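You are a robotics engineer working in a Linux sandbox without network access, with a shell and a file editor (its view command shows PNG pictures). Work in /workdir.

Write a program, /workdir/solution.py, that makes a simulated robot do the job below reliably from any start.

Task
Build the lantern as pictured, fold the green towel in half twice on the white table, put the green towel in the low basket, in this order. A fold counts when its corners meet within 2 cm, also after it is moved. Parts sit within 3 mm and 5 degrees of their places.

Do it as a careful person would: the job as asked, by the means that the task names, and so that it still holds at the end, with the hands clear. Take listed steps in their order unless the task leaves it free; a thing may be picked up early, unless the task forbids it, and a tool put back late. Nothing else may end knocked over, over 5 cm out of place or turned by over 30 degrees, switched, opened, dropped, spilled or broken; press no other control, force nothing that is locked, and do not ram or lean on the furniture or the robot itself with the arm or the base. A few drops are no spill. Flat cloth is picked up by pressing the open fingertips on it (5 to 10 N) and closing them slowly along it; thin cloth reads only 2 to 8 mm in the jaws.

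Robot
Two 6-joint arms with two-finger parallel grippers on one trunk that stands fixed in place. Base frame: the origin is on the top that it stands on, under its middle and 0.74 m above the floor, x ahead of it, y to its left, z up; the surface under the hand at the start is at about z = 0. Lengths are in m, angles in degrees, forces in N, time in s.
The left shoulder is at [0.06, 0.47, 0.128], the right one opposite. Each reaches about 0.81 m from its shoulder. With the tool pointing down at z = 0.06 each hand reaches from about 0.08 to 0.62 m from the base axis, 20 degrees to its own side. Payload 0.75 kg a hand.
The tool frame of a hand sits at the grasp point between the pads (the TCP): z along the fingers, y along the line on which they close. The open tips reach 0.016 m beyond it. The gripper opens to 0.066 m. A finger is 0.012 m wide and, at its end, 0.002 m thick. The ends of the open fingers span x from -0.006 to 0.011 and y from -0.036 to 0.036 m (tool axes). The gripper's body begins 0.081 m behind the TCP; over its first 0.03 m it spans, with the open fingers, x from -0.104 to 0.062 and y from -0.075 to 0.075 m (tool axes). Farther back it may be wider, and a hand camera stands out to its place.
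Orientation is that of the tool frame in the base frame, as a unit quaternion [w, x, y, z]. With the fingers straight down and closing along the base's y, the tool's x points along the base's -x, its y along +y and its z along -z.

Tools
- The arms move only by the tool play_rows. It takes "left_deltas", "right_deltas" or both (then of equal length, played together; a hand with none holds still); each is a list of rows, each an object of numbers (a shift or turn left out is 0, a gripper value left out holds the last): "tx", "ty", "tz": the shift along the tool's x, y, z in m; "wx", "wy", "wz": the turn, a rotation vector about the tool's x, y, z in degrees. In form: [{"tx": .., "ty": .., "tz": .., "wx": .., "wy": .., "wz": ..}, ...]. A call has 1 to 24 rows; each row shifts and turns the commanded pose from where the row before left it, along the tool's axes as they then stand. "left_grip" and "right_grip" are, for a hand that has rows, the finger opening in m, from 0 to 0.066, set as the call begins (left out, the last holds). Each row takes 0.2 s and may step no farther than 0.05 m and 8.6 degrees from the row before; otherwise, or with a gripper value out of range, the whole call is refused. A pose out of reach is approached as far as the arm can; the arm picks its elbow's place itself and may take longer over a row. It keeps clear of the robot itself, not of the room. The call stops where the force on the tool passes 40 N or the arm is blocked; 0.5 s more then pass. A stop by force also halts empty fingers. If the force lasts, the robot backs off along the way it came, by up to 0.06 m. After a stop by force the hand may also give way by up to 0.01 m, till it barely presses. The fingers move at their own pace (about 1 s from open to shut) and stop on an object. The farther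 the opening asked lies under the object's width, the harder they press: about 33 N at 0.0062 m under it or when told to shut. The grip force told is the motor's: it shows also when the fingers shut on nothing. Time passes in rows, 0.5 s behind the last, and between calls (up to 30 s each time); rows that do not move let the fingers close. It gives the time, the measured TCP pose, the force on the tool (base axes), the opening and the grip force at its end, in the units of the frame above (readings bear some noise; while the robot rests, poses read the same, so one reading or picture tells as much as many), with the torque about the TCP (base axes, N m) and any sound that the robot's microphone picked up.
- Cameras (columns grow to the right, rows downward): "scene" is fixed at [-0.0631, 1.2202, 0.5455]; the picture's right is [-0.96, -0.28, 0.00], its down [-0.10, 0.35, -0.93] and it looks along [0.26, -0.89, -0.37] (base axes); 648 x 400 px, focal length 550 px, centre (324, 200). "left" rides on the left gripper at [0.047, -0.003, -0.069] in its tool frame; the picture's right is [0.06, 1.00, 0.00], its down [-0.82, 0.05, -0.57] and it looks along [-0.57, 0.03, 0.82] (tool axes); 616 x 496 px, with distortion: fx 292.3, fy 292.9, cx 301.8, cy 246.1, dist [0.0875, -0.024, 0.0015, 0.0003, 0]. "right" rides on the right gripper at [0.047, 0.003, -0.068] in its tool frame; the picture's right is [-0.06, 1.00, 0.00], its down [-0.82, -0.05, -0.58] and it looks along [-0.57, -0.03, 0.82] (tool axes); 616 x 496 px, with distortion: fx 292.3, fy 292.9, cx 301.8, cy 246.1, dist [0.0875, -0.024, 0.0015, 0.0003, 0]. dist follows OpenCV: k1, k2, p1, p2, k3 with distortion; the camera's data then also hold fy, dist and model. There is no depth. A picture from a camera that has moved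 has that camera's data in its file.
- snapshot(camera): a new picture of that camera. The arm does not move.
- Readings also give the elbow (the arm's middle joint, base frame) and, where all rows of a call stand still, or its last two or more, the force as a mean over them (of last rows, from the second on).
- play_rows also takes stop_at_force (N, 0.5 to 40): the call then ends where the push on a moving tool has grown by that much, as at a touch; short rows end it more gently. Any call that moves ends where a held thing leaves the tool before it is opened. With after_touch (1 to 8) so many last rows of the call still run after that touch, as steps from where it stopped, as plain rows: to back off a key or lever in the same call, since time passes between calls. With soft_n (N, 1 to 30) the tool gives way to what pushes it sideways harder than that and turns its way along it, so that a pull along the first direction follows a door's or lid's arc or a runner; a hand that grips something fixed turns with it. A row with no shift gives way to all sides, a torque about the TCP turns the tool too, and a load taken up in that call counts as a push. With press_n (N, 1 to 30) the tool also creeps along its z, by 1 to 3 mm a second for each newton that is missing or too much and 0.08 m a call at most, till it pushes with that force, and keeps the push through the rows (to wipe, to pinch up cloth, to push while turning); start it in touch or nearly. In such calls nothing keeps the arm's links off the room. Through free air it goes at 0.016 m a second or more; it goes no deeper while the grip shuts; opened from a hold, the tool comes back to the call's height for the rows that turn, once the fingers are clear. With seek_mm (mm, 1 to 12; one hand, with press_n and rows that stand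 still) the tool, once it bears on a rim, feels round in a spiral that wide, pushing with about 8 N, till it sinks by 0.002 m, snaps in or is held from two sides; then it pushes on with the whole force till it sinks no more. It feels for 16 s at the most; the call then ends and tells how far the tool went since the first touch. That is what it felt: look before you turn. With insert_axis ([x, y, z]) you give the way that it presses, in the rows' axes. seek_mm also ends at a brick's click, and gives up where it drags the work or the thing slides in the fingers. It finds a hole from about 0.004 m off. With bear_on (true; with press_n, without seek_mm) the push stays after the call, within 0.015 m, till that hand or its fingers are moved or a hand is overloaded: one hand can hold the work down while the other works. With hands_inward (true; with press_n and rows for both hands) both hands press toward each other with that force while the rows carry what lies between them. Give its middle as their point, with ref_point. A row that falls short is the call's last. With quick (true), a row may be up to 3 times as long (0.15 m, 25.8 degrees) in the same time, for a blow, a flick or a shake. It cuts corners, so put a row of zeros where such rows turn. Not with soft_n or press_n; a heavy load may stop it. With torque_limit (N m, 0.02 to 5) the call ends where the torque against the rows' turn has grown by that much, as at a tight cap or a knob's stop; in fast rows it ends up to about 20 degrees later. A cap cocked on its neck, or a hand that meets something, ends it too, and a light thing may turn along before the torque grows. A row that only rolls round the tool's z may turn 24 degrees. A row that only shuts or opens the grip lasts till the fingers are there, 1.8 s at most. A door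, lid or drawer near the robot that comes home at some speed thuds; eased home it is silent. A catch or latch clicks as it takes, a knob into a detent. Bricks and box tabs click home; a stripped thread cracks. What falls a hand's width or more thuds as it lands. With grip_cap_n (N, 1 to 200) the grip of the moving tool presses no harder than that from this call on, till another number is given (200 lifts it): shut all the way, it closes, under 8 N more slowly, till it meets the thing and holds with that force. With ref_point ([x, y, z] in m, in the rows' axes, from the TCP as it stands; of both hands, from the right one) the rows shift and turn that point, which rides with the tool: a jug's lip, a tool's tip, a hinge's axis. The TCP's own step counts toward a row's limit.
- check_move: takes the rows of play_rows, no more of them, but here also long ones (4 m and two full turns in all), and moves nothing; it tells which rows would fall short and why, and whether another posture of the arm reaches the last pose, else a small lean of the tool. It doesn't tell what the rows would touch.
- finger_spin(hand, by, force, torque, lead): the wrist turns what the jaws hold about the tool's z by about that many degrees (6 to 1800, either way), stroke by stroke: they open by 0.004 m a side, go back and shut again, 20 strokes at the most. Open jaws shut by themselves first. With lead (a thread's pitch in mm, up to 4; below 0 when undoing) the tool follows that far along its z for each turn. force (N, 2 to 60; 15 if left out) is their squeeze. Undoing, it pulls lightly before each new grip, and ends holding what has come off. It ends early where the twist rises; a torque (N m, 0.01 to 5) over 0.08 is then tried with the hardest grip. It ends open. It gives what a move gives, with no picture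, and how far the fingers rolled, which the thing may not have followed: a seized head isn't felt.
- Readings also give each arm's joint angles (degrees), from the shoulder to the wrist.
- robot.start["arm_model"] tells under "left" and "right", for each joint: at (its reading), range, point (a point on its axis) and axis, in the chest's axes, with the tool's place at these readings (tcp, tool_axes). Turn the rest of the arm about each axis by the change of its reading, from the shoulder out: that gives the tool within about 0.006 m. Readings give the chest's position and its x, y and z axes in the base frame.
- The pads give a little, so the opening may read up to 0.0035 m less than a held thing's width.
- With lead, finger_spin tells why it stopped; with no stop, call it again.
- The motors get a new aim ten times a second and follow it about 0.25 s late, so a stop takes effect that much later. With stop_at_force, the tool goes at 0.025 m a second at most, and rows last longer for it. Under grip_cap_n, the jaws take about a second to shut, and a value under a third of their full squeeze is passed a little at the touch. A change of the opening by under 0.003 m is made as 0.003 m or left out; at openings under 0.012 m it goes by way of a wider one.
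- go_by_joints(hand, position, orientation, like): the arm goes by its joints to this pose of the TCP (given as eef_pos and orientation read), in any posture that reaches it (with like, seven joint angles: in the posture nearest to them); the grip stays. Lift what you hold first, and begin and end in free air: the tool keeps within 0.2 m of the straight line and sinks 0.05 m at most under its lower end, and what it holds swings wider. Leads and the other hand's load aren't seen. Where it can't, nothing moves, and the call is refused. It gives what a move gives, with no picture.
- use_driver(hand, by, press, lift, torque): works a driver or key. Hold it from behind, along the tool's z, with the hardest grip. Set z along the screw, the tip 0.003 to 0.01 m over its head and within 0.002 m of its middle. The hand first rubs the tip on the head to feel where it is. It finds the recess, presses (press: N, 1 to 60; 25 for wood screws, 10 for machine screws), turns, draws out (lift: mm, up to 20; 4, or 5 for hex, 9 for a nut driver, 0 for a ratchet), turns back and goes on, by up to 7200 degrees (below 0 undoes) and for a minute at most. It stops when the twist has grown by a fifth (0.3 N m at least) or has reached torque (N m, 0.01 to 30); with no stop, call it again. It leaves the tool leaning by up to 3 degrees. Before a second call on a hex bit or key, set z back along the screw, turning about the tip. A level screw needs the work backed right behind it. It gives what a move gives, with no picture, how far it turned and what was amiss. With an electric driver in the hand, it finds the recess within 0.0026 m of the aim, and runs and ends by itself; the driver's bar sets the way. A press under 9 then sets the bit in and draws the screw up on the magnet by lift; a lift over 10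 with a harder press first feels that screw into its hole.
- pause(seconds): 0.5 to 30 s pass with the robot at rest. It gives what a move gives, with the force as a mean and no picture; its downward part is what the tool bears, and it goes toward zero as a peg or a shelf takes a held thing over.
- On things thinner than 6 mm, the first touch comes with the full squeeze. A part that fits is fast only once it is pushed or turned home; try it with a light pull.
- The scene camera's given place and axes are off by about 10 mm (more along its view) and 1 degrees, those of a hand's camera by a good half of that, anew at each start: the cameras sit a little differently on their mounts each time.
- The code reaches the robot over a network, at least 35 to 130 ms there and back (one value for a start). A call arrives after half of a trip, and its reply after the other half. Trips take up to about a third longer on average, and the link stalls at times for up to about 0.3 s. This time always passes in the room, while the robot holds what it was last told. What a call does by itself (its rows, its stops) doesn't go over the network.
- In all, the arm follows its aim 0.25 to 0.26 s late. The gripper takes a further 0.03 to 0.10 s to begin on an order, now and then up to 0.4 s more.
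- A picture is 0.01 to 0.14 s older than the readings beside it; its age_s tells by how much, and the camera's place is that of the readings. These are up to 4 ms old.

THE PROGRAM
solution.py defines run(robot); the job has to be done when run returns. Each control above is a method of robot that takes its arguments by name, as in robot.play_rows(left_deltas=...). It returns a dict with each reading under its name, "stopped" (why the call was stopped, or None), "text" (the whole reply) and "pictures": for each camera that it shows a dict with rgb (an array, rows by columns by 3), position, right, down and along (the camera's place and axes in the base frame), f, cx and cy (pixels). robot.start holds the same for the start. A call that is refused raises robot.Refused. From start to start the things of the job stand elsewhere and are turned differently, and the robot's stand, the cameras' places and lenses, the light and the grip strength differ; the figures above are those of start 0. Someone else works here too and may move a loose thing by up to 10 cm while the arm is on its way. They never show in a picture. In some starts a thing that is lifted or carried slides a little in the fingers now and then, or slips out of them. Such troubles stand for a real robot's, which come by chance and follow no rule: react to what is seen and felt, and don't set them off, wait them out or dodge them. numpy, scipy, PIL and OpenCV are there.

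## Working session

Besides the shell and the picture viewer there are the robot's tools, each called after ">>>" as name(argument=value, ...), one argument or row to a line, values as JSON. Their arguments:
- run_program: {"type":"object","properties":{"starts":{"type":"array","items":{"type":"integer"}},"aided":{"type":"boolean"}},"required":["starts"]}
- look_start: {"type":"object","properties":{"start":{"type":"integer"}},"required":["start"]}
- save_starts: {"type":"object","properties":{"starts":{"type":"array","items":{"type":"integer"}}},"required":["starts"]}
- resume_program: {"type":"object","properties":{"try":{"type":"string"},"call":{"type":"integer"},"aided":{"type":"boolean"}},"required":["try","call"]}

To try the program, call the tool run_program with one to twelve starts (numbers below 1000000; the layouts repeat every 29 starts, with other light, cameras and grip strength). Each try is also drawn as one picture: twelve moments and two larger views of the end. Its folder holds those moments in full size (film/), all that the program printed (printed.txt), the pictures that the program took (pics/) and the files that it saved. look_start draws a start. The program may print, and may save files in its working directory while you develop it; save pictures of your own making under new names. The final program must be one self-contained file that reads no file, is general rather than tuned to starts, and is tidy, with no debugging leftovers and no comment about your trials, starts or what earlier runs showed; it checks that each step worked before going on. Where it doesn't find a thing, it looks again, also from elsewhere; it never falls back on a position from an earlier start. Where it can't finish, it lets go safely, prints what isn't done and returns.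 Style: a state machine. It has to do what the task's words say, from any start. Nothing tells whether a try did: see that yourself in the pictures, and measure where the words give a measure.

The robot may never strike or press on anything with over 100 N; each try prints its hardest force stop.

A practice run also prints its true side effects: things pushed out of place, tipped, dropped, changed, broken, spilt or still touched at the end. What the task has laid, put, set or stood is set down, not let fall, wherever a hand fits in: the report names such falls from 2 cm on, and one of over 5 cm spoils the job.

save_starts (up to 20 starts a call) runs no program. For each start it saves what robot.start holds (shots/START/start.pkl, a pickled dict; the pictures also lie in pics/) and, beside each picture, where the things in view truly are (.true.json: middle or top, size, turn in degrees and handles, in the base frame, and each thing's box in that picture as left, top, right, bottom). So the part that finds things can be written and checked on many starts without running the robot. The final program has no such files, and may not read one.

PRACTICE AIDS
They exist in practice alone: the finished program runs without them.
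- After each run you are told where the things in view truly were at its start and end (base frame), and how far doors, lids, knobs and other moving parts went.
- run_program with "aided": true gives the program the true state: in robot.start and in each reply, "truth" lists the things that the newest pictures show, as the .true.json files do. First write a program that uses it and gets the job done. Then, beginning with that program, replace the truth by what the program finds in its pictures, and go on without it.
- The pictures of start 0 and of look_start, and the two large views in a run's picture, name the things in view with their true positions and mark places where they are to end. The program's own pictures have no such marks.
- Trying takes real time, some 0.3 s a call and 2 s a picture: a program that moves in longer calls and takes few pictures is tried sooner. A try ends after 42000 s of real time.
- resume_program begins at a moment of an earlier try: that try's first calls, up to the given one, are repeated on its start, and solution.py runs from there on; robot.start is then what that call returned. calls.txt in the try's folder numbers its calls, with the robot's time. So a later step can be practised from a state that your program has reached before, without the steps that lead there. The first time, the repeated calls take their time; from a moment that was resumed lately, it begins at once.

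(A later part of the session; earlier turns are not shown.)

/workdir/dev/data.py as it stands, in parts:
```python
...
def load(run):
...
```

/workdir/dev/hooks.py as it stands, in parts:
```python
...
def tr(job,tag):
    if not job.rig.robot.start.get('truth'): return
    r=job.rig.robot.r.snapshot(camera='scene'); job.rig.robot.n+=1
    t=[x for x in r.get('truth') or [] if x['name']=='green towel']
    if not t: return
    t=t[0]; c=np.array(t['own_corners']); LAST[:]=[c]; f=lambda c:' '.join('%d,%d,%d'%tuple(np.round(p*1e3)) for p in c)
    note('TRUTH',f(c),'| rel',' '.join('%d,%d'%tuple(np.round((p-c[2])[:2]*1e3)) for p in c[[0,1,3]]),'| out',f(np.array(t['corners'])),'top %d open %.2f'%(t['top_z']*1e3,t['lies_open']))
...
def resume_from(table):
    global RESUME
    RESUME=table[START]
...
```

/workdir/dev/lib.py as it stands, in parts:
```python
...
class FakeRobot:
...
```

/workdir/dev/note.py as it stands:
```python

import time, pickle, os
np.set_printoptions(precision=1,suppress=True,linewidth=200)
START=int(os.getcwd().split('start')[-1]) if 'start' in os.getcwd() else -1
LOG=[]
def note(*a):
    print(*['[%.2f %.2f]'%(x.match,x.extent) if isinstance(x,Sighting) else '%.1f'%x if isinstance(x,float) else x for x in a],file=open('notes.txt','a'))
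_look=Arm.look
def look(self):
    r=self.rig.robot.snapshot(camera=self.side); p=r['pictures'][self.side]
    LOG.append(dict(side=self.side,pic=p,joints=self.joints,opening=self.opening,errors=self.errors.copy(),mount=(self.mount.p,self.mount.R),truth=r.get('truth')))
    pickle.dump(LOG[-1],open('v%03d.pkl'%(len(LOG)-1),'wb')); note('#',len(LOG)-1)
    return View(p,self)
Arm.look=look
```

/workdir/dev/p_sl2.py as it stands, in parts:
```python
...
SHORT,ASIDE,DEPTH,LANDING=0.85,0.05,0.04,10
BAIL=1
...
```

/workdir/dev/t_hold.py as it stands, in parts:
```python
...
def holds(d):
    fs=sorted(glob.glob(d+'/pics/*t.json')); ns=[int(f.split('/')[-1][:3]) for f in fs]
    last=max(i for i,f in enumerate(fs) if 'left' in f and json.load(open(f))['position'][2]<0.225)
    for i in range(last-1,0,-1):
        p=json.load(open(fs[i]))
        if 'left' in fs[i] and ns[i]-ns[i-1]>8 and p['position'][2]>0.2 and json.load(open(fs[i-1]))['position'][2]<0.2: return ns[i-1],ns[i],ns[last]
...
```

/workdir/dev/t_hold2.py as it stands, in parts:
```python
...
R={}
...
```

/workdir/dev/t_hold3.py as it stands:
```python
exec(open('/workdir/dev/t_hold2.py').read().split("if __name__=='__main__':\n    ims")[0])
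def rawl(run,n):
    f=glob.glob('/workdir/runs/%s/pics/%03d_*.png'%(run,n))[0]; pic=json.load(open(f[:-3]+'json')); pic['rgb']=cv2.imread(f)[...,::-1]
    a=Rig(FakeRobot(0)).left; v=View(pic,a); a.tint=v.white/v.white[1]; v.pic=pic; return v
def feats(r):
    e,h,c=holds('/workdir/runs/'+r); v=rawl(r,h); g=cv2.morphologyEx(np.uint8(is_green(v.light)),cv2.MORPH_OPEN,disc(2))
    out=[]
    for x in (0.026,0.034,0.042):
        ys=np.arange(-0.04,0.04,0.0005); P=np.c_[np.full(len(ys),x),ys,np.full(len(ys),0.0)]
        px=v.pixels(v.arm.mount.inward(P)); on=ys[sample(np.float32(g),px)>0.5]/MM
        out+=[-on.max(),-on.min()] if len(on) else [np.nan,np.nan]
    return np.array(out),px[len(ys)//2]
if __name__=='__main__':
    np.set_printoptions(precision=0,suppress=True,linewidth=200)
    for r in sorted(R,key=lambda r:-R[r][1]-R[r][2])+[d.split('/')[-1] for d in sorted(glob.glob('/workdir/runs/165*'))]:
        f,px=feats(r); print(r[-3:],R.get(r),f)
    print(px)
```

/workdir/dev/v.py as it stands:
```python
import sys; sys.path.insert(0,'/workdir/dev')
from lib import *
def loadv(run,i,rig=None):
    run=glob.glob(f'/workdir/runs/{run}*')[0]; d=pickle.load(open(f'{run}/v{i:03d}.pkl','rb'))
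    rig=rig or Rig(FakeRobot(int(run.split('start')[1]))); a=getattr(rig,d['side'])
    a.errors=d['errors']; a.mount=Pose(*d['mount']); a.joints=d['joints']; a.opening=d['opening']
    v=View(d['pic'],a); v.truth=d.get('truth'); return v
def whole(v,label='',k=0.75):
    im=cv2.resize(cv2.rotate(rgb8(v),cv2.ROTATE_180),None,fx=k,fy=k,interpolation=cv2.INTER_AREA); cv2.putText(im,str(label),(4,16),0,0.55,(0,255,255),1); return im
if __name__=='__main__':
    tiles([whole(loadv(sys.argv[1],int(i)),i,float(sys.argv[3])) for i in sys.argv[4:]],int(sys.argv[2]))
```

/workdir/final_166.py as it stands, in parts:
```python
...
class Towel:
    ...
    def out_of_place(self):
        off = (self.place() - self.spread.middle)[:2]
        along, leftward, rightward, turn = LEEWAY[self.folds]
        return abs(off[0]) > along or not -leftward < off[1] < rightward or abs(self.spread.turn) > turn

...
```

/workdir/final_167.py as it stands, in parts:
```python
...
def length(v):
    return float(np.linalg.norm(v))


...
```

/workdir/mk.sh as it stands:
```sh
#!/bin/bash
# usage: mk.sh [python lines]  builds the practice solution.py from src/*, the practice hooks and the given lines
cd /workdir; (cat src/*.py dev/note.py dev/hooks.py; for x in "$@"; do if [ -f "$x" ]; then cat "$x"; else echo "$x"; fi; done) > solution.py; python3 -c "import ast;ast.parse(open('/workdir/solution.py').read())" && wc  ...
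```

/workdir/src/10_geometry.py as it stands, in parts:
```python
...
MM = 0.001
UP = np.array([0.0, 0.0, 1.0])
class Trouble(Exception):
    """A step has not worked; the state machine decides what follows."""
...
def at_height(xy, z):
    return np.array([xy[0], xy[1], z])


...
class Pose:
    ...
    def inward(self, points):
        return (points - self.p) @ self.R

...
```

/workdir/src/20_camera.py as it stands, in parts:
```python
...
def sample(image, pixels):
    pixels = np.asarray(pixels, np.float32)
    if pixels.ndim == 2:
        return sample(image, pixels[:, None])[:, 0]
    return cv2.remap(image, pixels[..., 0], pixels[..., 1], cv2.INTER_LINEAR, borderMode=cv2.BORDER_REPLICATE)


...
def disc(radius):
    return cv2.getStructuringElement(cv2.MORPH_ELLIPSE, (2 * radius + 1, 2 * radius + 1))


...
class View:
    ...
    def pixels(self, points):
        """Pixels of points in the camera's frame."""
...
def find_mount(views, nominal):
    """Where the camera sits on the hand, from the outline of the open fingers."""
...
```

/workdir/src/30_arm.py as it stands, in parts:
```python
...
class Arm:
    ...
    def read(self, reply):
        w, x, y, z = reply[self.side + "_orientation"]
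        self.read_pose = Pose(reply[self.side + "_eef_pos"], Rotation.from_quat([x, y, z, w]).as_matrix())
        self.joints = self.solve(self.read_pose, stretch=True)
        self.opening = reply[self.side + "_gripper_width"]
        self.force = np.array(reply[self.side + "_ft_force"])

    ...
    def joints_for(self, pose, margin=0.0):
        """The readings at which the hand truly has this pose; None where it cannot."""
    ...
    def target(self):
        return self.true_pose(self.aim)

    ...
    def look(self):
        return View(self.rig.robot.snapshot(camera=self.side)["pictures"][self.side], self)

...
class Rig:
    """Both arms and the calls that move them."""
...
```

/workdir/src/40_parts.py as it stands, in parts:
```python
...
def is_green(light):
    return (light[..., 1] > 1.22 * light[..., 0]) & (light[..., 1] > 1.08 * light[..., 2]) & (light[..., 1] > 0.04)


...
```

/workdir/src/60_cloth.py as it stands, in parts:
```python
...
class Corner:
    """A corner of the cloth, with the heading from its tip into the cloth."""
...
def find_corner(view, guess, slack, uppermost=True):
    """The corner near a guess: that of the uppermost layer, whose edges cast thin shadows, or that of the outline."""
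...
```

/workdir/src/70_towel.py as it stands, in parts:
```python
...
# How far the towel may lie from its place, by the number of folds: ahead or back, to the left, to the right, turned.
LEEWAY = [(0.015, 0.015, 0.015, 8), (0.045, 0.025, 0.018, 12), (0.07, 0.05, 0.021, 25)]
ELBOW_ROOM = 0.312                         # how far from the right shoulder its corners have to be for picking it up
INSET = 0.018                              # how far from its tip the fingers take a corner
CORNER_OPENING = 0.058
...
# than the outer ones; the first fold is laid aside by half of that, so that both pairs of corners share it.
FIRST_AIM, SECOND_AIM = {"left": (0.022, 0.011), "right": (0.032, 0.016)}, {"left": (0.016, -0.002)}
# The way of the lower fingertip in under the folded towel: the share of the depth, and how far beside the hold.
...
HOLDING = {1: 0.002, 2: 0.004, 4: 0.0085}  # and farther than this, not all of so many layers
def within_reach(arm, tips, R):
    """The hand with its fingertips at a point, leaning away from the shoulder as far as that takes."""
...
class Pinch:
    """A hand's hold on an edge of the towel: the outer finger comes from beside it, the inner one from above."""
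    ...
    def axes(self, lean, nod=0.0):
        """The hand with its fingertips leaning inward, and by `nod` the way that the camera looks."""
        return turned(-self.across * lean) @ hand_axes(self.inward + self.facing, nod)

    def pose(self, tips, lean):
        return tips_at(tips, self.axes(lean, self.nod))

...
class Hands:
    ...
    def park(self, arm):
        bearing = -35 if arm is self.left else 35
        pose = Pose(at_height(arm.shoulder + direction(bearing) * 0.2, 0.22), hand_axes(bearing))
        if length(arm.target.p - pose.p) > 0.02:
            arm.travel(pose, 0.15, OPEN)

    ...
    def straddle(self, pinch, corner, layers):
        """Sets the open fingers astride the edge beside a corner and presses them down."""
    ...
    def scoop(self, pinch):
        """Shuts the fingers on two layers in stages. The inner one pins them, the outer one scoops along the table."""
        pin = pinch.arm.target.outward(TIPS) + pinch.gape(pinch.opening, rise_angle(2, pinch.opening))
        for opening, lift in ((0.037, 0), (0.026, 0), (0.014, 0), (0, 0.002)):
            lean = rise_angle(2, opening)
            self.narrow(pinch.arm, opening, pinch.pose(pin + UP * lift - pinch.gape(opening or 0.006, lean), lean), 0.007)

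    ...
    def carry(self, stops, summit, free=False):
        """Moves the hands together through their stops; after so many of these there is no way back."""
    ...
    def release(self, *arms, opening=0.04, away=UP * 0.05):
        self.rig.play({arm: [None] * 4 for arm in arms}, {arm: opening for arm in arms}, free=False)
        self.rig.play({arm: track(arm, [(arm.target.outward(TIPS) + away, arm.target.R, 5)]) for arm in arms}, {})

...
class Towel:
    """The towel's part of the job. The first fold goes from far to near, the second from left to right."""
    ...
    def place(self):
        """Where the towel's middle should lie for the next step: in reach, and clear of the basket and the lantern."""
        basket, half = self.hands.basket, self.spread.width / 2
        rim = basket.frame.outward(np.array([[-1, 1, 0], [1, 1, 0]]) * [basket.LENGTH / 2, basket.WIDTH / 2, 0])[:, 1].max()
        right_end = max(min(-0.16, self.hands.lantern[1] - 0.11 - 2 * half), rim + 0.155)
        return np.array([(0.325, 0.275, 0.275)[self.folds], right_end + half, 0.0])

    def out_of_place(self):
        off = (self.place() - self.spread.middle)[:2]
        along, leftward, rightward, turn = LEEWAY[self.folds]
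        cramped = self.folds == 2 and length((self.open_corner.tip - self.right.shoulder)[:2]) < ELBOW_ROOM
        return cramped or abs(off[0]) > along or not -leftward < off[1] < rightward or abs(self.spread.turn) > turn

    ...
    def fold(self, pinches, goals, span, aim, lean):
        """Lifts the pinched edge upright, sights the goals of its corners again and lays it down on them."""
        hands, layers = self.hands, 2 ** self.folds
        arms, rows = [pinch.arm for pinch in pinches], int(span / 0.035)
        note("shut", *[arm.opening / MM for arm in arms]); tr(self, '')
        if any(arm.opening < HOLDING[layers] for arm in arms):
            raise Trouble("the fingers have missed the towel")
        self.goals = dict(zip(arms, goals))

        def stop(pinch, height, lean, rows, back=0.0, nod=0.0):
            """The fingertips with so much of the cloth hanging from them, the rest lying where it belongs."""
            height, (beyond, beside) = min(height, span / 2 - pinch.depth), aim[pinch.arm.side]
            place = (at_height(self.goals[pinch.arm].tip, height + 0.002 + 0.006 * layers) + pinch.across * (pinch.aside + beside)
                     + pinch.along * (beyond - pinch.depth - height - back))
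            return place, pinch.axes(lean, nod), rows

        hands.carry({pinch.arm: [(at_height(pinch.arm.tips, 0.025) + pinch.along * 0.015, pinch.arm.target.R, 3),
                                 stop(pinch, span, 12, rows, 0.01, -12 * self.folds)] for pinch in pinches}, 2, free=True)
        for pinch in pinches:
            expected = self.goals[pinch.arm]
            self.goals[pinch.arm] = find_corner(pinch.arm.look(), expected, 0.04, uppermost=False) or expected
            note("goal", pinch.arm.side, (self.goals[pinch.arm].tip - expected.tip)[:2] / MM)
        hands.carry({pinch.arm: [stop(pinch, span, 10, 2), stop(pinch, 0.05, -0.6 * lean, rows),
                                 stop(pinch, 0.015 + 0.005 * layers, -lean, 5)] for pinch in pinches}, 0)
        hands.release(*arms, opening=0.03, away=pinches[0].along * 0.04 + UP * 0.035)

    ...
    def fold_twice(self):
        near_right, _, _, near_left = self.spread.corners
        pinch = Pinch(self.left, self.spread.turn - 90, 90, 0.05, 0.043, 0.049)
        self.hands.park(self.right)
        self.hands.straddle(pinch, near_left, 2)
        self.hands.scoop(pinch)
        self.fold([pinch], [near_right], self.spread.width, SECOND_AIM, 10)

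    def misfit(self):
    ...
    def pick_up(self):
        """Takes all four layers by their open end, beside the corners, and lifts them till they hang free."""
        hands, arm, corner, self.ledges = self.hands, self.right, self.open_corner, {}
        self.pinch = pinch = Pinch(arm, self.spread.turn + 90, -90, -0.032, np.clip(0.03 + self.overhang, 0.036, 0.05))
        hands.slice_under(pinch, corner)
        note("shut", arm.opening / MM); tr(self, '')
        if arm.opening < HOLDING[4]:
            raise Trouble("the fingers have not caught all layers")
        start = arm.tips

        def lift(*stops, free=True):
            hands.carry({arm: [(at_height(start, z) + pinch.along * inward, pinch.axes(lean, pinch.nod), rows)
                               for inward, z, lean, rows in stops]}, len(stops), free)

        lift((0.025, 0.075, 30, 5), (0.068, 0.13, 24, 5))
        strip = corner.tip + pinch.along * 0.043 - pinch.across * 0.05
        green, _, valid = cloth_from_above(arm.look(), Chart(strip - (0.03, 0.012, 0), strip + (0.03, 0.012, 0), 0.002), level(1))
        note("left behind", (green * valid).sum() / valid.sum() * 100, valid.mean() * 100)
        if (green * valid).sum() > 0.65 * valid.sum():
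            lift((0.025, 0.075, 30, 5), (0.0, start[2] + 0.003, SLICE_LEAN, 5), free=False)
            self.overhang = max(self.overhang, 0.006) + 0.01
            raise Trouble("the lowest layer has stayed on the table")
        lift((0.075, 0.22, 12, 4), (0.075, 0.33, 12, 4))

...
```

View /workdir/out/m.png

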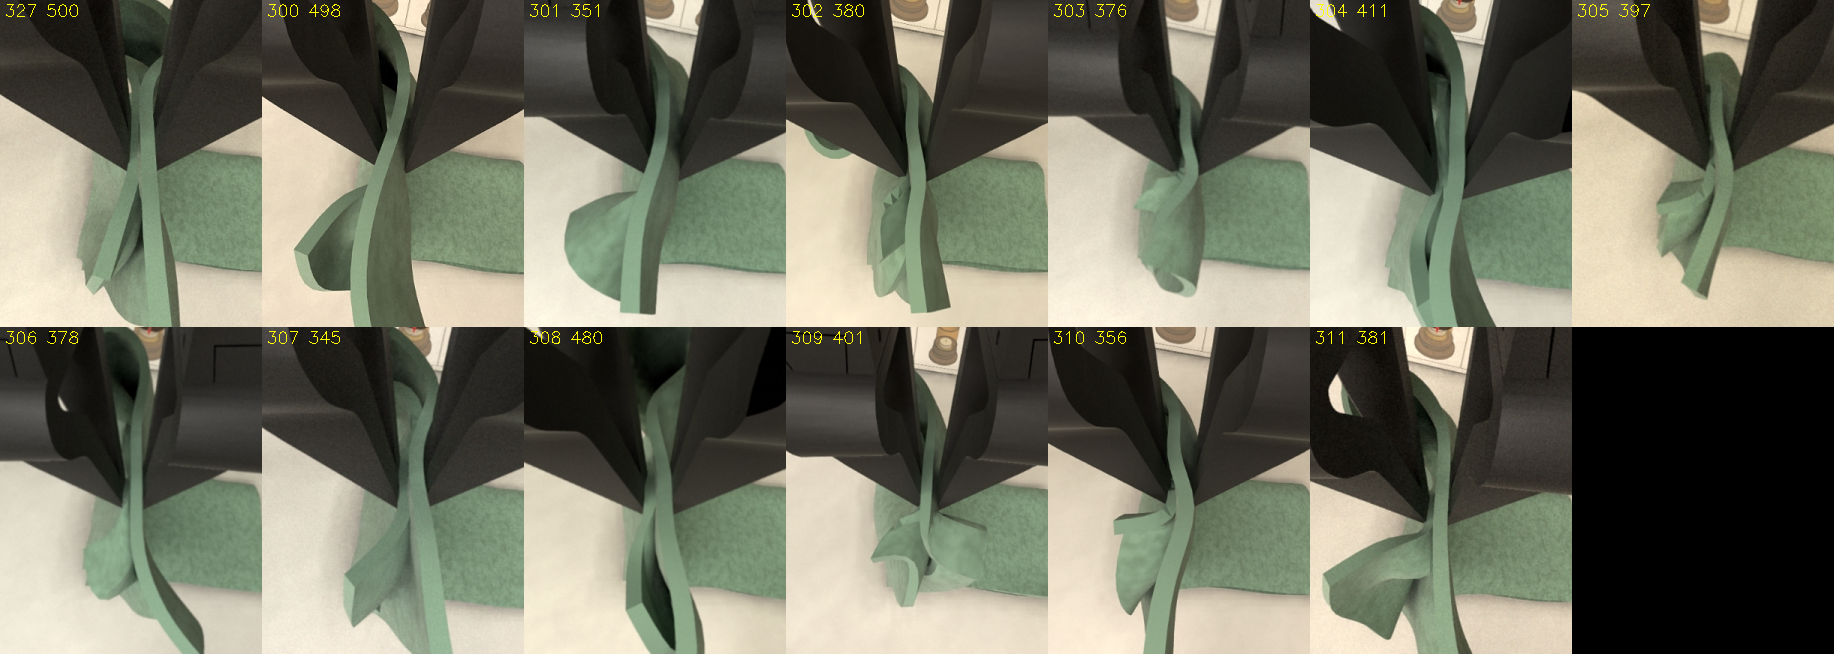

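```bash
cd /workdir && grep -n -A25 "^def find_mount" src/20_camera.py | cut -d- -f2- | head -34; cat > dev/t_hold4.py <<'EOF'
exec(open('/workdir/dev/t_hold3.py').read().split("if __name__=='__main__':\n    np.set")[0])
import pickle,os
MF='/workdir/out/mounts_left.pkl'; M=pickle.load(open(MF,'rb')) if os.path.exists(MF) else {}
def mount(r):
    if r not in M:
        ns=[int(f.split('/')[-1][:3]) for f in sorted(glob.glob('/workdir/runs/%s/pics/*left.png'%r))][1:8]
        vs=[rawl(r,n) for n in ns]; m=find_mount(vs,vs[0].arm.mount); M[r]=(m.p,m.R); pickle.dump(M,open(MF,'wb'))
    return Pose(*M[r])
def feats(r):
    e,h,c=holds('/workdir/runs/'+r); v=rawl(r,h); g=cv2.morphologyEx(np.uint8(is_green(v.light)),cv2.MORPH_OPEN,disc(2)); m=mount(r)
    out=[]
    for a in (-3,-6,-9):
        ys=np.arange(-0.04,0.04,0.0005); x=m.p[0]+np.tan(np.radians(a+6))*-m.p[2]; P=np.c_[np.full(len(ys),x),ys,np.full(len(ys),0.0)]
        px=v.pixels(m.inward(P)); on=ys[sample(np.float32(g),px)>0.5]/MM
        out+=[-on.max(),-on.min()] if len(on) else [np.nan,np.nan]
    return np.array(out),np.array(v.pic['position'])/MM,m.p/MM
if __name__=='__main__':
    np.set_printoptions(precision=0,suppress=True,linewidth=200)
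    for r in sorted(R,key=lambda r:-R[r][1]-R[r][2]):
        print(r[-3:],R.get(r),*feats(r))
EOF
time python3 dev/t_hold4.py
```

```text
117:def find_mount(views, nominal):
    """Where the camera sits on the hand, from the outline of the open fingers."""
    view = views[0]
    image = np.mean([v.light for v in views], axis=0)

    def outline(start):
        shares = [np.linspace(start, 0.94, 24), np.linspace(0.25, 0.75, 6), np.linspace(0.06, 1 - start, 24)]
        points = np.vstack([a + (b - a) * s[:, None] for (a, b), s in zip(FINGER_EDGES, shares)])
        ahead = points + np.vstack([np.tile(unit(b - a), (len(s), 1)) for (a, b), s in zip(FINGER_EDGES, shares)])
        both = [np.vstack([finger_points(p, side, view.opening) for side in (1, -1)]) for p in (points, ahead)]
        return both[0], both[1], np.repeat([1, -1], len(points))[:, None]

    def mount(error):
        return Pose(nominal.p + error[:3] * MM, turned(error[3:]) @ nominal.R)

    def drawn(error, points, ahead, sides):
        pixels = view.pixels(mount(error).inward(points))
        along = unit(view.pixels(mount(error).inward(ahead)) - pixels)
        return pixels, along[:, ::-1] * [1, -1] * sides

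    shifts = np.mgrid[-22:23:2, -16:17:2, -22:23:2].reshape(3, -1).T
    tips = outline(0.45)
    normals = drawn(np.zeros(6), *tips)[1]
    pixels = view.pixels(nominal.inward(tips[0][None] - shifts[:, None] * MM))
    bright = blurred(np.clip(image[..., 1] / 0.25, 0, 1), 2.5)
    score = (sample(bright, pixels + 5 * normals) - sample(bright, pixels - 5 * normals)).mean(1)
326 [30. 54. 48.] [-12.   2. -13.   3. -14.   2.] [216.  62. 289.] [ 53.  -6. -75.]
298 [ 5 24 16] [-16.   0. -17.   1. -16.   1.] [211.  61. 295.] [ 44.  -7. -71.]
332 [ 6. 20. 13.] [-14.  -1. -14.  -1. -14.  -0.] [206.  80. 305.] [ 47.  -1. -61.]
340 [10. 19. 12.] [nan nan nan nan nan nan] [210.  64. 294.] [ 53.  -9. -65.]
323 [16. 16.  9.] [nan nan -2.  4. -5.  4.] [209.  60. 288.] [ 47.  -3. -72.]
314 [ 6. 17.  4.] [-22.   3. -20.   3. -18.   3.] [209.  79. 292.] [ 32.  -5. -58.]
317 [ 5. 14.  4.] [-23.  -3. -28.  -3. -31.  -2.] [213.  69. 297.] [ 41.  -0. -65.]
312 [ 2. 13.  3.] [ -0.  17. -11.  15. -25.  13.] [207.  72. 297.] [ 43.  -4. -67.]
283 [ 9  5 10] [nan nan nan nan -0. 15.] [214.  68. 297.] [ 50.  -3. -69.]
293 [12 14  1] [ -9.   8. -24.   8. -26.   7.] [206.  68. 291.] [ 43.  -6. -71.]
316 [11.  8.  5.] [nan nan -5.  0. -6.  1.] [203. 225. 291.] [ 57.   3. -66.]
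325 [ 8. 11.  1.] [  5.  12.  -0.  10. -14.   9.] [205.  77. 303.] [ 50.  -4. -69.]
324 [7. 9. 2.] [-17.   0. -20.   1. -22.   3.] [205. 129. 304.] [ 46.   1. -68.]
329 [20.  7.  3.] [-14.  -1. -23.  -1. -27.  -1.] [211. 223. 294.] [ 47.  -8. -69.]
333 [13.  7.  3.] [ nan  nan  -5.  11. -10.  11.] [214.  69. 288.] [ 43.   2. -63.]
296 [8 7 1] [nan nan nan nan -6. 24.] [213.  65. 298.] [ 43.  -4. -72.]
321 [ 9.  7. -0.] [ nan  nan -10.  -1. -12.   1.] [206.  78. 293.] [ 46.  -4. -72.]
297 [ 4  8 -4] [nan nan nan nan -5.  7.] [209.  67. 292.] [ 50.   1. -79.]
294 [ 5  6 -3] [-10.   6. -11.   5. -12.   4.] [205.  71. 296.] [ 52.  -1. -75.]
313 [ 6.  3. -1.] [  6.  13.  -1.  12. -12.  11.] [199.  69. 297.] [ 50.   1. -71.]
320 [ 7.  5. -3.] [ -1.   7. -24.   7. -25.   7.] [210.  64. 293.] [ 39.  -9. -59.]
328 [ 6.  6. -5.] [  5.  11.  -3.  12. -12.  11.] [210.  80. 297.] [ 43.   0. -57.]
291 [ 8  1 -1] [-20.  12. -29.  11. -33.  11.] [212.  75. 291.] [ 40.  -6. -61.]
322 [ 4.  2. -4.] [ nan  nan  -6.   9. -13.  11.] [215.  64. 294.] [ 45.  -2. -74.]
286 [ 6  3 -5] [ nan  nan  -3.   2. -16.   4.] [211.  76. 306.] [ 48.  -3. -70.]
292 [ 8  4 -6] [-20.  -4. -20.  -4. -23.  -3.] [216.  77. 297.] [ 49.  -4. -69.]
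295 [  4  11 -13] [ -8.  -3. -13.  -0. -22.   2.] [200. 128. 306.] [ 47.  -1. -68.]
318 [ 7. -0. -3.] [ -3.   6.  -6.   4. -22.   5.] [207.  75. 301.] [ 47.  -5. -67.]
315 [ 2. -1. -3.] [nan nan  5.  9.  2.  9.] [220.  64. 297.] [ 58.  -1. -77.]
319 [ 8. -1. -3.] [  3.  19. -16.  17. -26.  15.] [215.  64. 298.] [ 44.  -5. -76.]
330 [ 8.  1. -5.] [ -3.  10.  -4.   9. -14.   8.] [211.  57. 303.] [ 52.  -1. -74.]
299 [15  0 -4] [ -6.  -5.  -9.  -3. -13.  -0.] [206.  82. 298.] [ 44.  -1. -73.]
331 [13. -3. -7.] [  2.   7.   1.   6. -12.   7.] [205.  82. 289.] [ 45.  -5. -67.]
352 [-17.  -6.  -5.] [-15.  -4. -13.  -1. -25.   1.] [207.  65. 289.] [ 43.  -4. -73.]
290 [  6  -3 -14] [ 5. 10.  2. 10. -1.  9.] [217.  79. 291.] [ 49.  -6. -64.]
327 [  8. -15. -23.] [ -1.   9.  -4.   9. -10.   9.] [217.  67. 291.] [ 45.  -2. -59.]
real	0m9.535s
user	0m8.814s
sys	0m0.721s
```

```bash
cd /workdir && cat > dev/t_reach3.py <<'EOF'
import sys; sys.path.insert(0,'/workdir/dev')
from t_ledge2 import *
rig=Rig(FakeRobot(0)); L,R=rig.left,rig.right
p=Pinch(L,-90,90,0.05,0.04)
for y in (-0.125,-0.09,-0.06,-0.03,0,0.03,0.06):
    out=[]
    for lean in (-10,-25,-35,-45):
        z=within_reach(L,np.array([0.24,y,0.039]),p.axes(lean)).R[:,2]; out.append('%d/%d'%(np.degrees(np.arctan2(-z[1],-z[2])),np.degrees(np.arctan2(z[0],-z[2]))))
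    print(y,out)
for y,z in ((0.25,0.0),(0.25,0.1),(0.25,0.2),(0.3,0.2),(0.35,0.1),(0.38,0.05),(0.2,0.2)): print(y,z,L.joints_for(p.pose(np.array([0.24,y,z]),5)))
EOF
python3 dev/t_reach3.py; python3 - <<'EOF'
import cv2,numpy as np,glob
ims=[]
for r,n in (('166_start316',338),('167_start329',349)):
    fs=sorted(glob.glob('/workdir/runs/%s/pics/*t.png'%r)); i=[int(f.split('/')[-1][:3]) for f in fs].index(n)
    for f in fs[i-4:i+3]:
        im=cv2.resize(cv2.rotate(cv2.imread(f),cv2.ROTATE_180),None,fx=0.35,fy=0.35,interpolation=cv2.INTER_AREA); cv2.putText(im,f.split('/')[-1][:5],(4,16),0,0.5,(0,255,255),1); ims.append(im)
cv2.imwrite('/workdir/out/m.png',np.vstack([np.hstack(ims[:7]),np.hstack(ims[7:])]))
EOF
```

```text
-0.125 ['11/6', '9/10', '8/12', '8/14']
-0.09 ['2/3', '0/8', '0/10', '0/12']
-0.06 ['-5/1', '-6/6', '-7/8', '-8/11']
-0.03 ['-10/0', '-13/3', '-15/6', '-16/9']
0 ['-10/0', '-22/1', '-22/4', '-24/7']
0.03 ['-10/0', '-25/0', '-32/1', '-33/4']
0.06 ['-10/0', '-25/0', '-35/0', '-41/1']
0.25 0.0 [-47.79   0.12 135.06  -5.1   41.22 -44.06]
0.25 0.1 [-47.79 -11.95 125.27  -3.77  63.02 -46.19]
0.25 0.2 [-47.79 -16.45 109.8   -3.38  82.96 -47.48]
0.3 0.2 [-39.64 -23.07 115.41  -3.87  84.47 -39.37]
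0.35 0.1 [-29.01 -24.49 136.13  -4.79  66.01 -27.15]
0.38 0.05 [-21.31 -21.68 144.75  -5.67  55.24 -18.14]
0.2 0.2 [-54.    -9.15 102.7   -2.96  82.41 -53.71]
```

View /workdir/out/m.png

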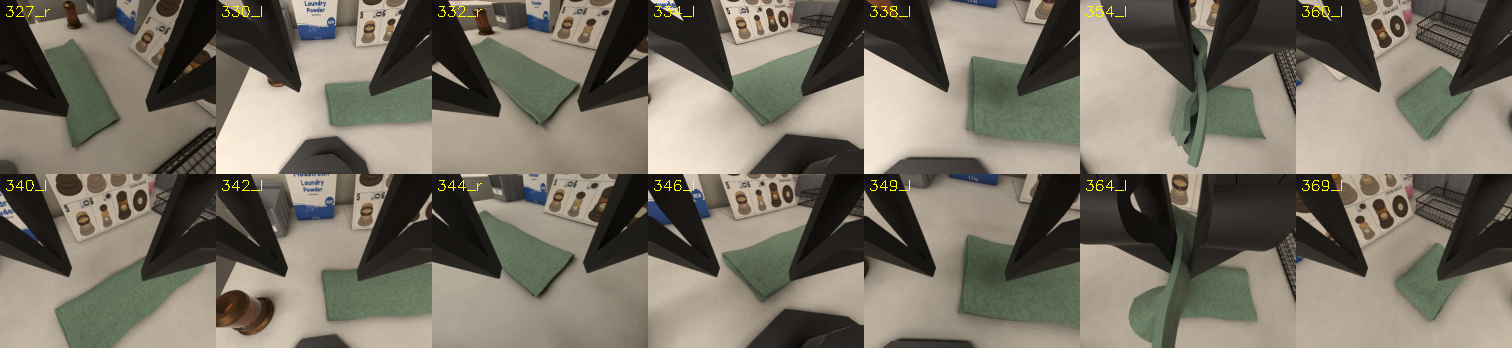

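```bash
cd /workdir && cat > dev/p_drag.py <<'EOF'
# the second fold, with the towel drawn to the left as it is lifted
F2={283:322,286:305,290:372,291:366,292:357,293:323,294:290,295:304,296:315,297:303,298:356,299:379}
resume_from({s:('155_start%d'%s,n) for s,n in F2.items()})
def fold_twice(self):
    near_right,_,_,near_left=self.spread.corners; tr(self,''); H=self.hands; arm=self.left
    pinch=Pinch(arm,self.spread.turn-90,90,0.05,0.043,0.049)
    H.park(self.right); H.straddle(pinch,near_left,2); H.scoop(pinch)
    span=self.spread.width; rows=int(span/0.035); note('shut',arm.opening/MM)
    if arm.opening<HOLDING[2]: raise Trouble('missed')
    drag=max(END-near_right.tip[1],0)
    self.goals={arm:Corner(near_right.tip-pinch.along*drag,near_right.inward)}
    def stop(height,lean,rows,back=0.0,nod=0.0):
        height=min(height,span/2-pinch.depth)
        return at_height(self.goals[arm].tip,height+0.014)+pinch.across*(pinch.aside+AIM[1])+pinch.along*(AIM[0]-pinch.depth-height-back),pinch.axes(lean,nod),rows
    H.carry({arm:[(at_height(arm.tips,0.025)+pinch.along*0.015,arm.target.R,3),stop(span,12,rows,BACK,-12)]},2,free=True)
    expected=self.goals[arm]; self.goals[arm]=g=find_corner(arm.look(),expected,0.06,uppermost=False) or expected
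    note('goal',(g.tip-expected.tip)[:2]/MM,g.inward-expected.inward,g.tip/MM); tr(self,'')
    H.carry({arm:[stop(span,10,3),stop(0.05,-0.6*LEAN,rows),stop(0.025,-LEAN,5)]},0)
    note('landing',arm.tips/MM,np.degrees(np.arctan2(-arm.target.R[1,2],-arm.target.R[2,2]))); tr(self,'')
    H.release(arm,opening=0.03,away=pinch.along*0.04+UP*0.035)
Towel.fold_twice=fold_twice
UNTIL='look_at_towel'; BAIL=1
END,AIM,BACK,LEAN=-0.01,(0.008,-0.002),0.045,32
EOF
cat > dev/td.py <<'EOF'
import sys,glob,re,numpy as np
for d in sorted(glob.glob('/workdir/runs/*')):
    n=int(d.split('/')[-1][:3])
    if not int(sys.argv[1])<=n<=int(sys.argv[-1] if len(sys.argv)>2 else 999): continue
    L=[re.sub(' +',' ',l).replace('[ ','[').replace(' ]',']').strip() for l in open(d+'/notes.txt')]
    T=[np.array([list(map(int,p.split(','))) for p in l.split()[1:5]]) for l in L if l.startswith('TRUTH')]
    g=lambda k:' '.join(l[len(k):] for l in L if l.startswith(k))
    a,c=T[0],T[-1]; e=c-c[0]; f=lambda v:'%d,%d'%(-v[1],v[0])
    print(d[-12:-9],d[-3:],'F1 R',f(a[1]-a[0]),'L',f(a[2]-a[3]),'w'+g('shut'),'goal'+g('goal').split(' [')[1].replace(']',''),'L1 moved',f(c[0]-T[1][0]),'lean',g('landing').split()[-1],'p%d,%d,%d l%d,%d,%d M%d'%(*-e[1:,1],*e[1:,0],max(np.linalg.norm((a-b)[:2]) for a in c for b in c)),g('TROUBLE'))
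EOF
./mk.sh dev/p_drag.py
```

```text
2361 solution.py
```

>>> resume_program(
  try="155_start298",
  call=356,
  aided=true,
)

```text
start 298: the program ran to its end; ended at 625 s after 23 calls; force stops 0; side effects: none; picture: runs/170_start298/film.png
truly, at the start (base frame, m): lantern foot middle [0.117, 0.14, 0.015], turned 4.0 degrees; lantern cup middle [0.349, 0.216, 0.007], turned -60.0 degrees; lantern tealight middle [0.499, 0.31, 0.009], turned -14.0 degrees; lantern glass middle [0.501, 0.219, 0.035], turned 113.0 degrees; lantern band middle [0.291, 0.386, 0.008], turned 102.0 degrees; lantern crown middle [0.021, 0.237, 0.013], turned -83.0 degrees; green towel middle [0.343, -0.126, 0.004], its own corners [[0.21, -0.36, 0.003], [0.351, -0.235, 0.008], [0.461, 0.116, 0.003], [0.374, -0.067, 0.008]], 81% lying open; white table top [0.35, -0.1, 0.0], turned -90.0 degrees; low basket top [0.459, -0.453, 0.004], turned -87.0 degrees; leaflet middle [0.638, -0.085, 0.133], turned -92.0 degrees; low basket middle [0.459, -0.453, 0.034], turned -87.0 degrees; laundry powder box middle [0.7, 0.25, 0.118], turned -90.0 degrees
truly, at the end (base frame, m): lantern foot middle [0.409, 0.424, 0.015], turned 74.0 degrees; lantern glass middle [0.409, 0.425, 0.059], turned 135.0 degrees; lantern band middle [0.409, 0.425, 0.032], turned 107.0 degrees; lantern crown middle [0.409, 0.424, 0.1], turned 16.0 degrees; green towel middle [0.242, 0.055, 0.012], its own corners [[0.188, -0.062, 0.003], [0.187, -0.072, 0.008], [0.191, -0.058, 0.015], [0.195, -0.05, 0.023]], 27% lying open; white table top [0.35, -0.1, 0.0], turned -90.0 degrees; low basket middle [0.459, -0.453, 0.034], turned -87.0 degrees; leaflet middle [0.638, -0.085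, 0.133], turned -92.0 degrees; parts bin middle [0.395, -0.66, 0.063], turned -90.0 degrees
truly, parts that move: washing machine start button slides from 0 (shut) to 2 (open) mm: -0 at the start, -0 to -0 on the way, -0 at the end
```

>>> resume_program(
  try="155_start297",
  call=303,
  aided=true,
)

```text
start 297: the program ran to its end; ended at 519 s after 24 calls; force stops 0; side effects: none; picture: runs/171_start297/film.png
truly, at the start (base frame, m): lantern foot middle [0.139, 0.131, 0.015], turned 148.0 degrees; lantern cup middle [0.267, 0.408, 0.007], turned -86.0 degrees; lantern tealight middle [0.35, 0.235, 0.009], turned -60.0 degrees; lantern glass middle [0.539, 0.197, 0.035], turned 154.0 degrees; lantern band middle [0.445, 0.315, 0.008], turned 156.0 degrees; lantern crown middle [0.174, 0.343, 0.013], turned 86.0 degrees; green towel middle [0.371, -0.112, 0.004], its own corners [[0.237, -0.346, 0.003], [0.378, -0.221, 0.008], [0.489, 0.13, 0.003], [0.402, -0.053, 0.008]], 81% lying open; white table top [0.35, -0.1, 0.0], turned -90.0 degrees; low basket top [0.407, -0.45, 0.004], turned -89.0 degrees; leaflet middle [0.653, -0.1, 0.133], turned -87.0 degrees; low basket middle [0.407, -0.45, 0.034], turned -89.0 degrees; laundry powder box middle [0.7, 0.25, 0.118], turned -90.0 degrees; fabric softener middle [0.7, -0.45, 0.132], turned -90.0 degrees
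truly, at the end (base frame, m): lantern foot middle [0.379, 0.42, 0.015], turned -141.0 degrees; lantern glass middle [0.38, 0.421, 0.059], turned 174.0 degrees; lantern band middle [0.381, 0.421, 0.032], turned 171.0 degrees; lantern crown middle [0.379, 0.422, 0.1], turned 127.0 degrees; green towel middle [0.237, 0.058, 0.012], its own corners [[0.181, -0.055, 0.003], [0.176, -0.063, 0.013], [0.18, -0.06, 0.018], [0.185, -0.044, 0.024]], 27% lying open; white table top [0.35, -0.1, 0.0], turned -90.0 degrees; low basket top [0.407, -0.45, 0.004], turned -89.0 degrees; low basket middle [0.407, -0.45, 0.034], turned -89.0 degrees; parts bin middle [0.395, -0.66, 0.063], turned -90.0 degrees; leaflet middle [0.653, -0.1, 0.133], turned -87.0 degrees
```

```bash
cd /workdir; python3 dev/td.py 170; grep -v -E "^(#|corner)" runs/170*/notes.txt | tr -s ' ' | cut -c1-170
```

```text
170 298 F1 R 10,-2 L 10,-5 w 7.8 goal-3. -58. 3.0 L1 moved 1,0 lean -21.7 p10,-4,-12 l-1,3,7 M23 
171 297 F1 R 8,-6 L 9,-7 w 11.5 goal-9. -59. 4.5 L1 moved 1,0 lean -21.6 p8,5,-11 l-5,-1,4 M21 
== fold_twice call 356 real 0
TRUTH 197,-172,3 195,-182,7 186,272,11 191,282,3 | rel 11,-444 9,-454 5,10 | out 191,282,3 195,-182,7 339,-168,6 327,288,22 top 24 open 0.52
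pinch left nod 0 off -0.9 touch 3.2 a 43.3 side 50.5 [-1.4 -0.5 2.3]
shut 7.8
room 106.2
carried [ 0.2 0.4 -0.8] 7.4
goal [ -3. -58.] 3.0 [189.3 -68.1 3. ]
TRUTH 188,-61,3 187,-71,7 204,247,238 202,275,205 | rel -16,-308 -17,-318 -2,28 | out 202,275,205 187,-71,7 329,-41,6 290,317,204 top 238 open 0.38
room 118.3
carried [-0.2 -0.2 1.4] 6.6
landing [235.5 -6.4 40.4] -21.7
TRUTH 188,-62,3 187,-72,7 204,-41,54 202,-11,62 | rel -16,-21 -17,-31 -2,30 | out 155,151,19 187,-72,7 329,-41,6 303,172,3 top 77 open 0.27
TRUTH 188,-62,3 187,-72,8 191,-58,15 195,-50,23 | rel -3,-4 -4,-14 4,8 | out 155,151,19 187,-72,8 330,-41,3 303,172,3 top 40 open 0.27
== end look_at_towel call 379 real 69
```

```bash
cd /workdir && python3 - <<'EOF'
s=open('dev/p_drag.py').read()
s=s.replace("stop(span,12,rows,BACK,-12)]},2,free=True)","(stop(span,12,rows,BACK)[0]+pinch.across*SIDE,pinch.axes(12),rows),stop(span,12,4,0.01,-12)]},3,free=True)")
s=s.replace("stop(span,10,3)","stop(span,10,2)")
s=s.replace("END,AIM,BACK,LEAN=-0.01,(0.008,-0.002),0.045,32","END,AIM,BACK,LEAN,SIDE=-0.03,(0.02,-0.002),0.1,30,0.02")
open('dev/p_drag.py','w').write(s)
EOF
./mk.sh dev/p_drag.py
```

```text
2361 solution.py
```

>>> resume_program(
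  try="155_start298",
  call=356,
  aided=true,
)

```text
start 298: the program ran to its end; ended at 625 s after 23 calls; force stops 0; side effects: none; picture: runs/172_start298/film.png
truly, at the start (base frame, m): lantern foot middle [0.117, 0.14, 0.015], turned 4.0 degrees; lantern cup middle [0.349, 0.216, 0.007], turned -60.0 degrees; lantern tealight middle [0.499, 0.31, 0.009], turned -14.0 degrees; lantern glass middle [0.501, 0.219, 0.035], turned 113.0 degrees; lantern band middle [0.291, 0.386, 0.008], turned 102.0 degrees; lantern crown middle [0.021, 0.237, 0.013], turned -83.0 degrees; green towel middle [0.343, -0.126, 0.004], its own corners [[0.21, -0.36, 0.003], [0.351, -0.235, 0.008], [0.461, 0.116, 0.003], [0.374, -0.067, 0.008]], 81% lying open; white table top [0.35, -0.1, 0.0], turned -90.0 degrees; low basket top [0.459, -0.453, 0.004], turned -87.0 degrees; leaflet middle [0.638, -0.085, 0.133], turned -92.0 degrees; low basket middle [0.459, -0.453, 0.034], turned -87.0 degrees; laundry powder box middle [0.7, 0.25, 0.118], turned -90.0 degrees
truly, at the end (base frame, m): lantern foot middle [0.409, 0.424, 0.015], turned 74.0 degrees; lantern glass middle [0.409, 0.425, 0.059], turned 135.0 degrees; lantern band middle [0.409, 0.425, 0.032], turned 107.0 degrees; lantern crown middle [0.409, 0.424, 0.1], turned 16.0 degrees; green towel middle [0.254, 0.065, 0.012], its own corners [[0.19, -0.037, 0.003], [0.188, -0.047, 0.008], [0.188, -0.05, 0.016], [0.192, -0.036, 0.025]], 27% lying open; white table top [0.35, -0.1, 0.0], turned -90.0 degrees; low basket middle [0.459, -0.453, 0.034], turned -87.0 degrees; leaflet middle [0.638, -0.085, 0.133], turned -92.0 degrees; parts bin middle [0.395, -0.66, 0.063], turned -90.0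 degrees
truly, parts that move: washing machine start button slides from 0 (shut) to 2 (open) mm: -0 at the start, -0 to -0 on the way, -0 at the end
```

>>> resume_program(
  try="155_start297",
  call=303,
  aided=true,
)

```text
start 297: the program ran to its end; ended at 519 s after 24 calls; force stops 0; side effects: none; picture: runs/173_start297/film.png
truly, at the start (base frame, m): lantern foot middle [0.139, 0.131, 0.015], turned 148.0 degrees; lantern cup middle [0.267, 0.408, 0.007], turned -86.0 degrees; lantern tealight middle [0.35, 0.235, 0.009], turned -60.0 degrees; lantern glass middle [0.539, 0.197, 0.035], turned 154.0 degrees; lantern band middle [0.445, 0.315, 0.008], turned 156.0 degrees; lantern crown middle [0.174, 0.343, 0.013], turned 86.0 degrees; green towel middle [0.371, -0.112, 0.004], its own corners [[0.237, -0.346, 0.003], [0.378, -0.221, 0.008], [0.489, 0.13, 0.003], [0.402, -0.053, 0.008]], 81% lying open; white table top [0.35, -0.1, 0.0], turned -90.0 degrees; low basket top [0.407, -0.45, 0.004], turned -89.0 degrees; leaflet middle [0.653, -0.1, 0.133], turned -87.0 degrees; low basket middle [0.407, -0.45, 0.034], turned -89.0 degrees; laundry powder box middle [0.7, 0.25, 0.118], turned -90.0 degrees; fabric softener middle [0.7, -0.45, 0.132], turned -90.0 degrees
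truly, at the end (base frame, m): lantern foot middle [0.379, 0.42, 0.015], turned -141.0 degrees; lantern glass middle [0.38, 0.421, 0.059], turned 174.0 degrees; lantern band middle [0.381, 0.421, 0.032], turned 171.0 degrees; lantern crown middle [0.379, 0.422, 0.1], turned 127.0 degrees; green towel middle [0.248, 0.071, 0.012], its own corners [[0.185, -0.029, 0.003], [0.179, -0.038, 0.011], [0.18, -0.047, 0.018], [0.183, -0.03, 0.023]], 29% lying open; white table top [0.35, -0.1, 0.0], turned -90.0 degrees; low basket top [0.407, -0.45, 0.004], turned -89.0 degrees; low basket middle [0.407, -0.45, 0.034], turned -89.0 degrees; parts bin middle [0.395, -0.66, 0.063], turned -90.0 degrees; leaflet middle [0.653, -0.1, 0.133], turned -87.0 degrees
```

>>> resume_program(
  try="155_start294",
  call=290,
  aided=true,
)

```text
start 294: the program ran to its end; ended at 530 s after 25 calls; force stops 0; side effects: none; picture: runs/174_start294/film.png
truly, at the start (base frame, m): lantern foot middle [0.289, 0.175, 0.015], turned -179.0 degrees; lantern tealight middle [0.44, 0.204, 0.009], turned 66.0 degrees; lantern glass middle [0.55, 0.311, 0.035], turned 105.0 degrees; lantern band middle [0.069, 0.245, 0.008], turned 104.0 degrees; lantern crown middle [0.239, 0.35, 0.013], turned -5.0 degrees; green towel middle [0.405, -0.105, 0.004], its own corners [[0.269, -0.338, 0.003], [0.411, -0.214, 0.008], [0.526, 0.135, 0.003], [0.437, -0.047, 0.008]], 81% lying open; white table top [0.35, -0.1, 0.0], turned -90.0 degrees; low basket top [0.455, -0.468, 0.004], turned -91.0 degrees; leaflet middle [0.66, -0.116, 0.133], turned -89.0 degrees; low basket middle [0.455, -0.468, 0.034], turned -91.0 degrees; lid middle [0.7, -0.45, 0.249], turned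 -90.0 degrees; laundry powder box middle [0.7, 0.25, 0.118], turned -90.0 degrees; fabric softener middle [0.7, -0.45, 0.132], turned -90.0 degrees
truly, at the end (base frame, m): lantern foot middle [0.334, 0.428, 0.015], turned -129.0 degrees; lantern glass middle [0.334, 0.429, 0.059], turned 105.0 degrees; lantern band middle [0.335, 0.428, 0.032], turned -171.0 degrees; lantern crown middle [0.334, 0.429, 0.1], turned 44.0 degrees; green towel middle [0.26, 0.088, 0.012], its own corners [[0.194, -0.011, 0.003], [0.19, -0.023, 0.008], [0.189, -0.025, 0.014], [0.187, -0.011, 0.021]], 27% lying open; white table top [0.35, -0.1, 0.0], turned -90.0 degrees; low basket top [0.455, -0.468, 0.004], turned -91.0 degrees; low basket middle [0.455, -0.468, 0.034], turned -91.0 degrees; parts bin middle [0.395, -0.66, 0.063], turned -90.0 degrees; leaflet middle [0.67, -0.118, 0.133], turned -87.0 degrees
```

```bash
cd /workdir; python3 dev/td.py 172; for d in runs/17[234]*; do grep -E "^(TRUTH|landing)" $d/notes.txt | tail -3 | tr -s ' ' | sed 's/| rel[^|]*//' | cut -c1-170; done
```

```text
172 298 F1 R 10,-2 L 10,-5 w 8.2 goal-2. -23. 3.0 L1 moved 0,0 lean -21.6 p10,13,-1 l-2,-2,2 M14 
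173 297 F1 R 8,-6 L 9,-7 w 8.4 goal-6. -15. 1.5 L1 moved 0,0 lean -24.4 p9,18,1 l-6,-5,-2 M18 
174 294 F1 R 12,-2 L 10,-5 w 7.2 goal8. -1. 3.0 L1 moved 0,0 lean -27.2 p12,14,0 l-4,-5,-7 M14 
landing [238.6 -3.5 40.4] -21.6
TRUTH 190,-37,3 189,-47,7 195,-22,66 203,1,53 | out 188,184,10 189,-47,7 333,-34,6 330,171,3 top 68 open 0.26
TRUTH 190,-37,3 188,-47,8 188,-50,16 192,-36,25 | out 188,185,8 188,-50,16 323,-45,35 331,171,3 top 42 open 0.27
landing [226.5 2.9 40.1] -24.4
TRUTH 185,-29,3 179,-37,13 181,16,54 203,27,52 | out 173,181,19 179,-37,13 326,-29,8 325,172,5 top 76 open 0.27
TRUTH 185,-29,3 179,-38,11 180,-47,18 183,-30,23 | out 173,181,18 180,-47,18 314,-45,23 325,172,5 top 38 open 0.29
landing [242.3 17.6 39.8] -27.2
TRUTH 194,-11,3 192,-22,16 187,-8,56 205,18,71 | out 199,210,10 192,-22,16 336,-13,7 338,189,3 top 88 open 0.26
TRUTH 194,-11,3 190,-23,8 189,-25,14 187,-11,21 | out 199,211,9 189,-25,14 325,-30,26 338,189,3 top 33 open 0.27
```

```bash
cd /workdir && grep -h "self.overhang, 0.0" final_165.py final_166.py final_167.py | grep Pinch; cat runs/1[56]*/printed.txt | grep -E "^(fold|open_|slide|even|pick_up|lay|check_[fb]|look)" | cut -c1-110 | sed 's/row [0-9]*/row N/' | sort | uniq -c; python3 - <<'EOF'
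s=open('src/70_towel.py').read()
def rep(a,b):
    global s
    assert s.count(a)==1,a
    s=s.replace(a,b)
rep("(0.07, 0.05, 0.021, 25)]\nELBOW_ROOM = 0.312                         # how far from the right shoulder its corners have to be for picking it up\n",
    "(0.07, 0.14, 0.021, 25)]\nLANDING = -0.02                            # how far to the right the left hand can lay an edge down while it leans back\n")
rep('{"left": (0.016, -0.002)}','{"left": (0.02, -0.001)}')
rep("right_end = max(min(-0.16, self.hands","right_end = max(min((-0.16, -0.16, -0.11)[self.folds], self.hands")
rep("""        cramped = self.folds == 2 and length((self.open_corner.tip - self.right.shoulder)[:2]) < ELBOW_ROOM
        return cramped or abs""","        return abs")
rep("""        hands.carry({pinch.arm: [(at_height(pinch.arm.tips, 0.025) + pinch.along * 0.015, pinch.arm.target.R, 3),
                                 stop(pinch, span, 12, rows, 0.01, -12 * self.folds)] for pinch in pinches}, 2, free=True)
""","""        def lift(pinch):
            \"\"\"The way up. For the second fold it draws the rest of the towel along to where its goal is to lie.\"\"\"
            start = at_height(pinch.arm.tips, 0.025) + pinch.along * 0.015, pinch.arm.target.R, 3
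            if self.folds == 0:
                return [start, stop(pinch, span, 12, rows, 0.01)]
            taut, R, _ = stop(pinch, span, 12, rows, 0.112)
            return [start, (taut + pinch.across * 0.02, R, rows), stop(pinch, span, 12, 4, 0.01, -12)]

        hands.carry({pinch.arm: lift(pinch) for pinch in pinches}, 3, free=True)
""")
rep("find_corner(pinch.arm.look(), expected, 0.04, uppermost=False)","find_corner(pinch.arm.look(), expected, 0.04 + 0.02 * self.folds, uppermost=False)")
rep("""        self.fold([pinch], [near_right], self.spread.width, SECOND_AIM, 10)
""","""        goal = Corner(near_right.tip - pinch.along * np.clip(LANDING - near_right.tip[1], 0, 0.17), near_right.inward)
        self.fold([pinch], [goal], self.spread.width, SECOND_AIM, 28)
""")
rep("np.clip(0.03 + self.overhang, 0.036, 0.05)","np.clip(0.026 + self.overhang, 0.038, 0.05)")
rep("lift((0.025, 0.075, 30, 5), (0.0, start[2]","lift((0.035, 0.075, 30, 5), (0.0, start[2]")
open('src/70_towel.py','w').write(s)
EOF
./mk.sh BAIL=8; rm -rf runs/154_*/*
```

```text
        self.pinch = pinch = Pinch(arm, self.spread.turn + 90, -90, -0.032, np.clip(0.03 + self.overhang, 0.036, 0.05))
        self.pinch = pinch = Pinch(arm, self.spread.turn + 90, -90, -0.032, np.clip(0.03 + self.overhang, 0.036, 0.05))
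        self.pinch = pinch = Pinch(arm, self.spread.turn + 90, -90, -0.032, np.clip(0.03 + self.overhang, 0.036, 0.05))
      8 check_fold: a corner of the fold is not to be seen
      2 check_fold: the corners do not meet
      1 even_in_basket: a corner of the towel is not where it was
      1 even_side: a corner of the towel is not where it was
      8 fold_twice: a corner of the towel is not where it was
      1 fold_twice: no room
      1 fold_twice: stopped in row N (left hand): the force on the tool passed its limit at 49 N (the readings are fro
      8 open_flap: a corner of the towel is not where it was
      1 open_flap: stopped in row N (left hand): the held thing left the tool
      1 pick_up_towel: stopped in row N (right hand): the force on the tool passed its limit at 40 N (the readings are
      1 pick_up_towel: stopped in row N (right hand): the force on the tool passed its limit at 43 N (the readings are
      4 pick_up_towel: the fingers have not caught all layers
     10 pick_up_towel: the lowest layer has stayed on the table
      1 slide_towel: the towel does not do as it should
2346 solution.py
```

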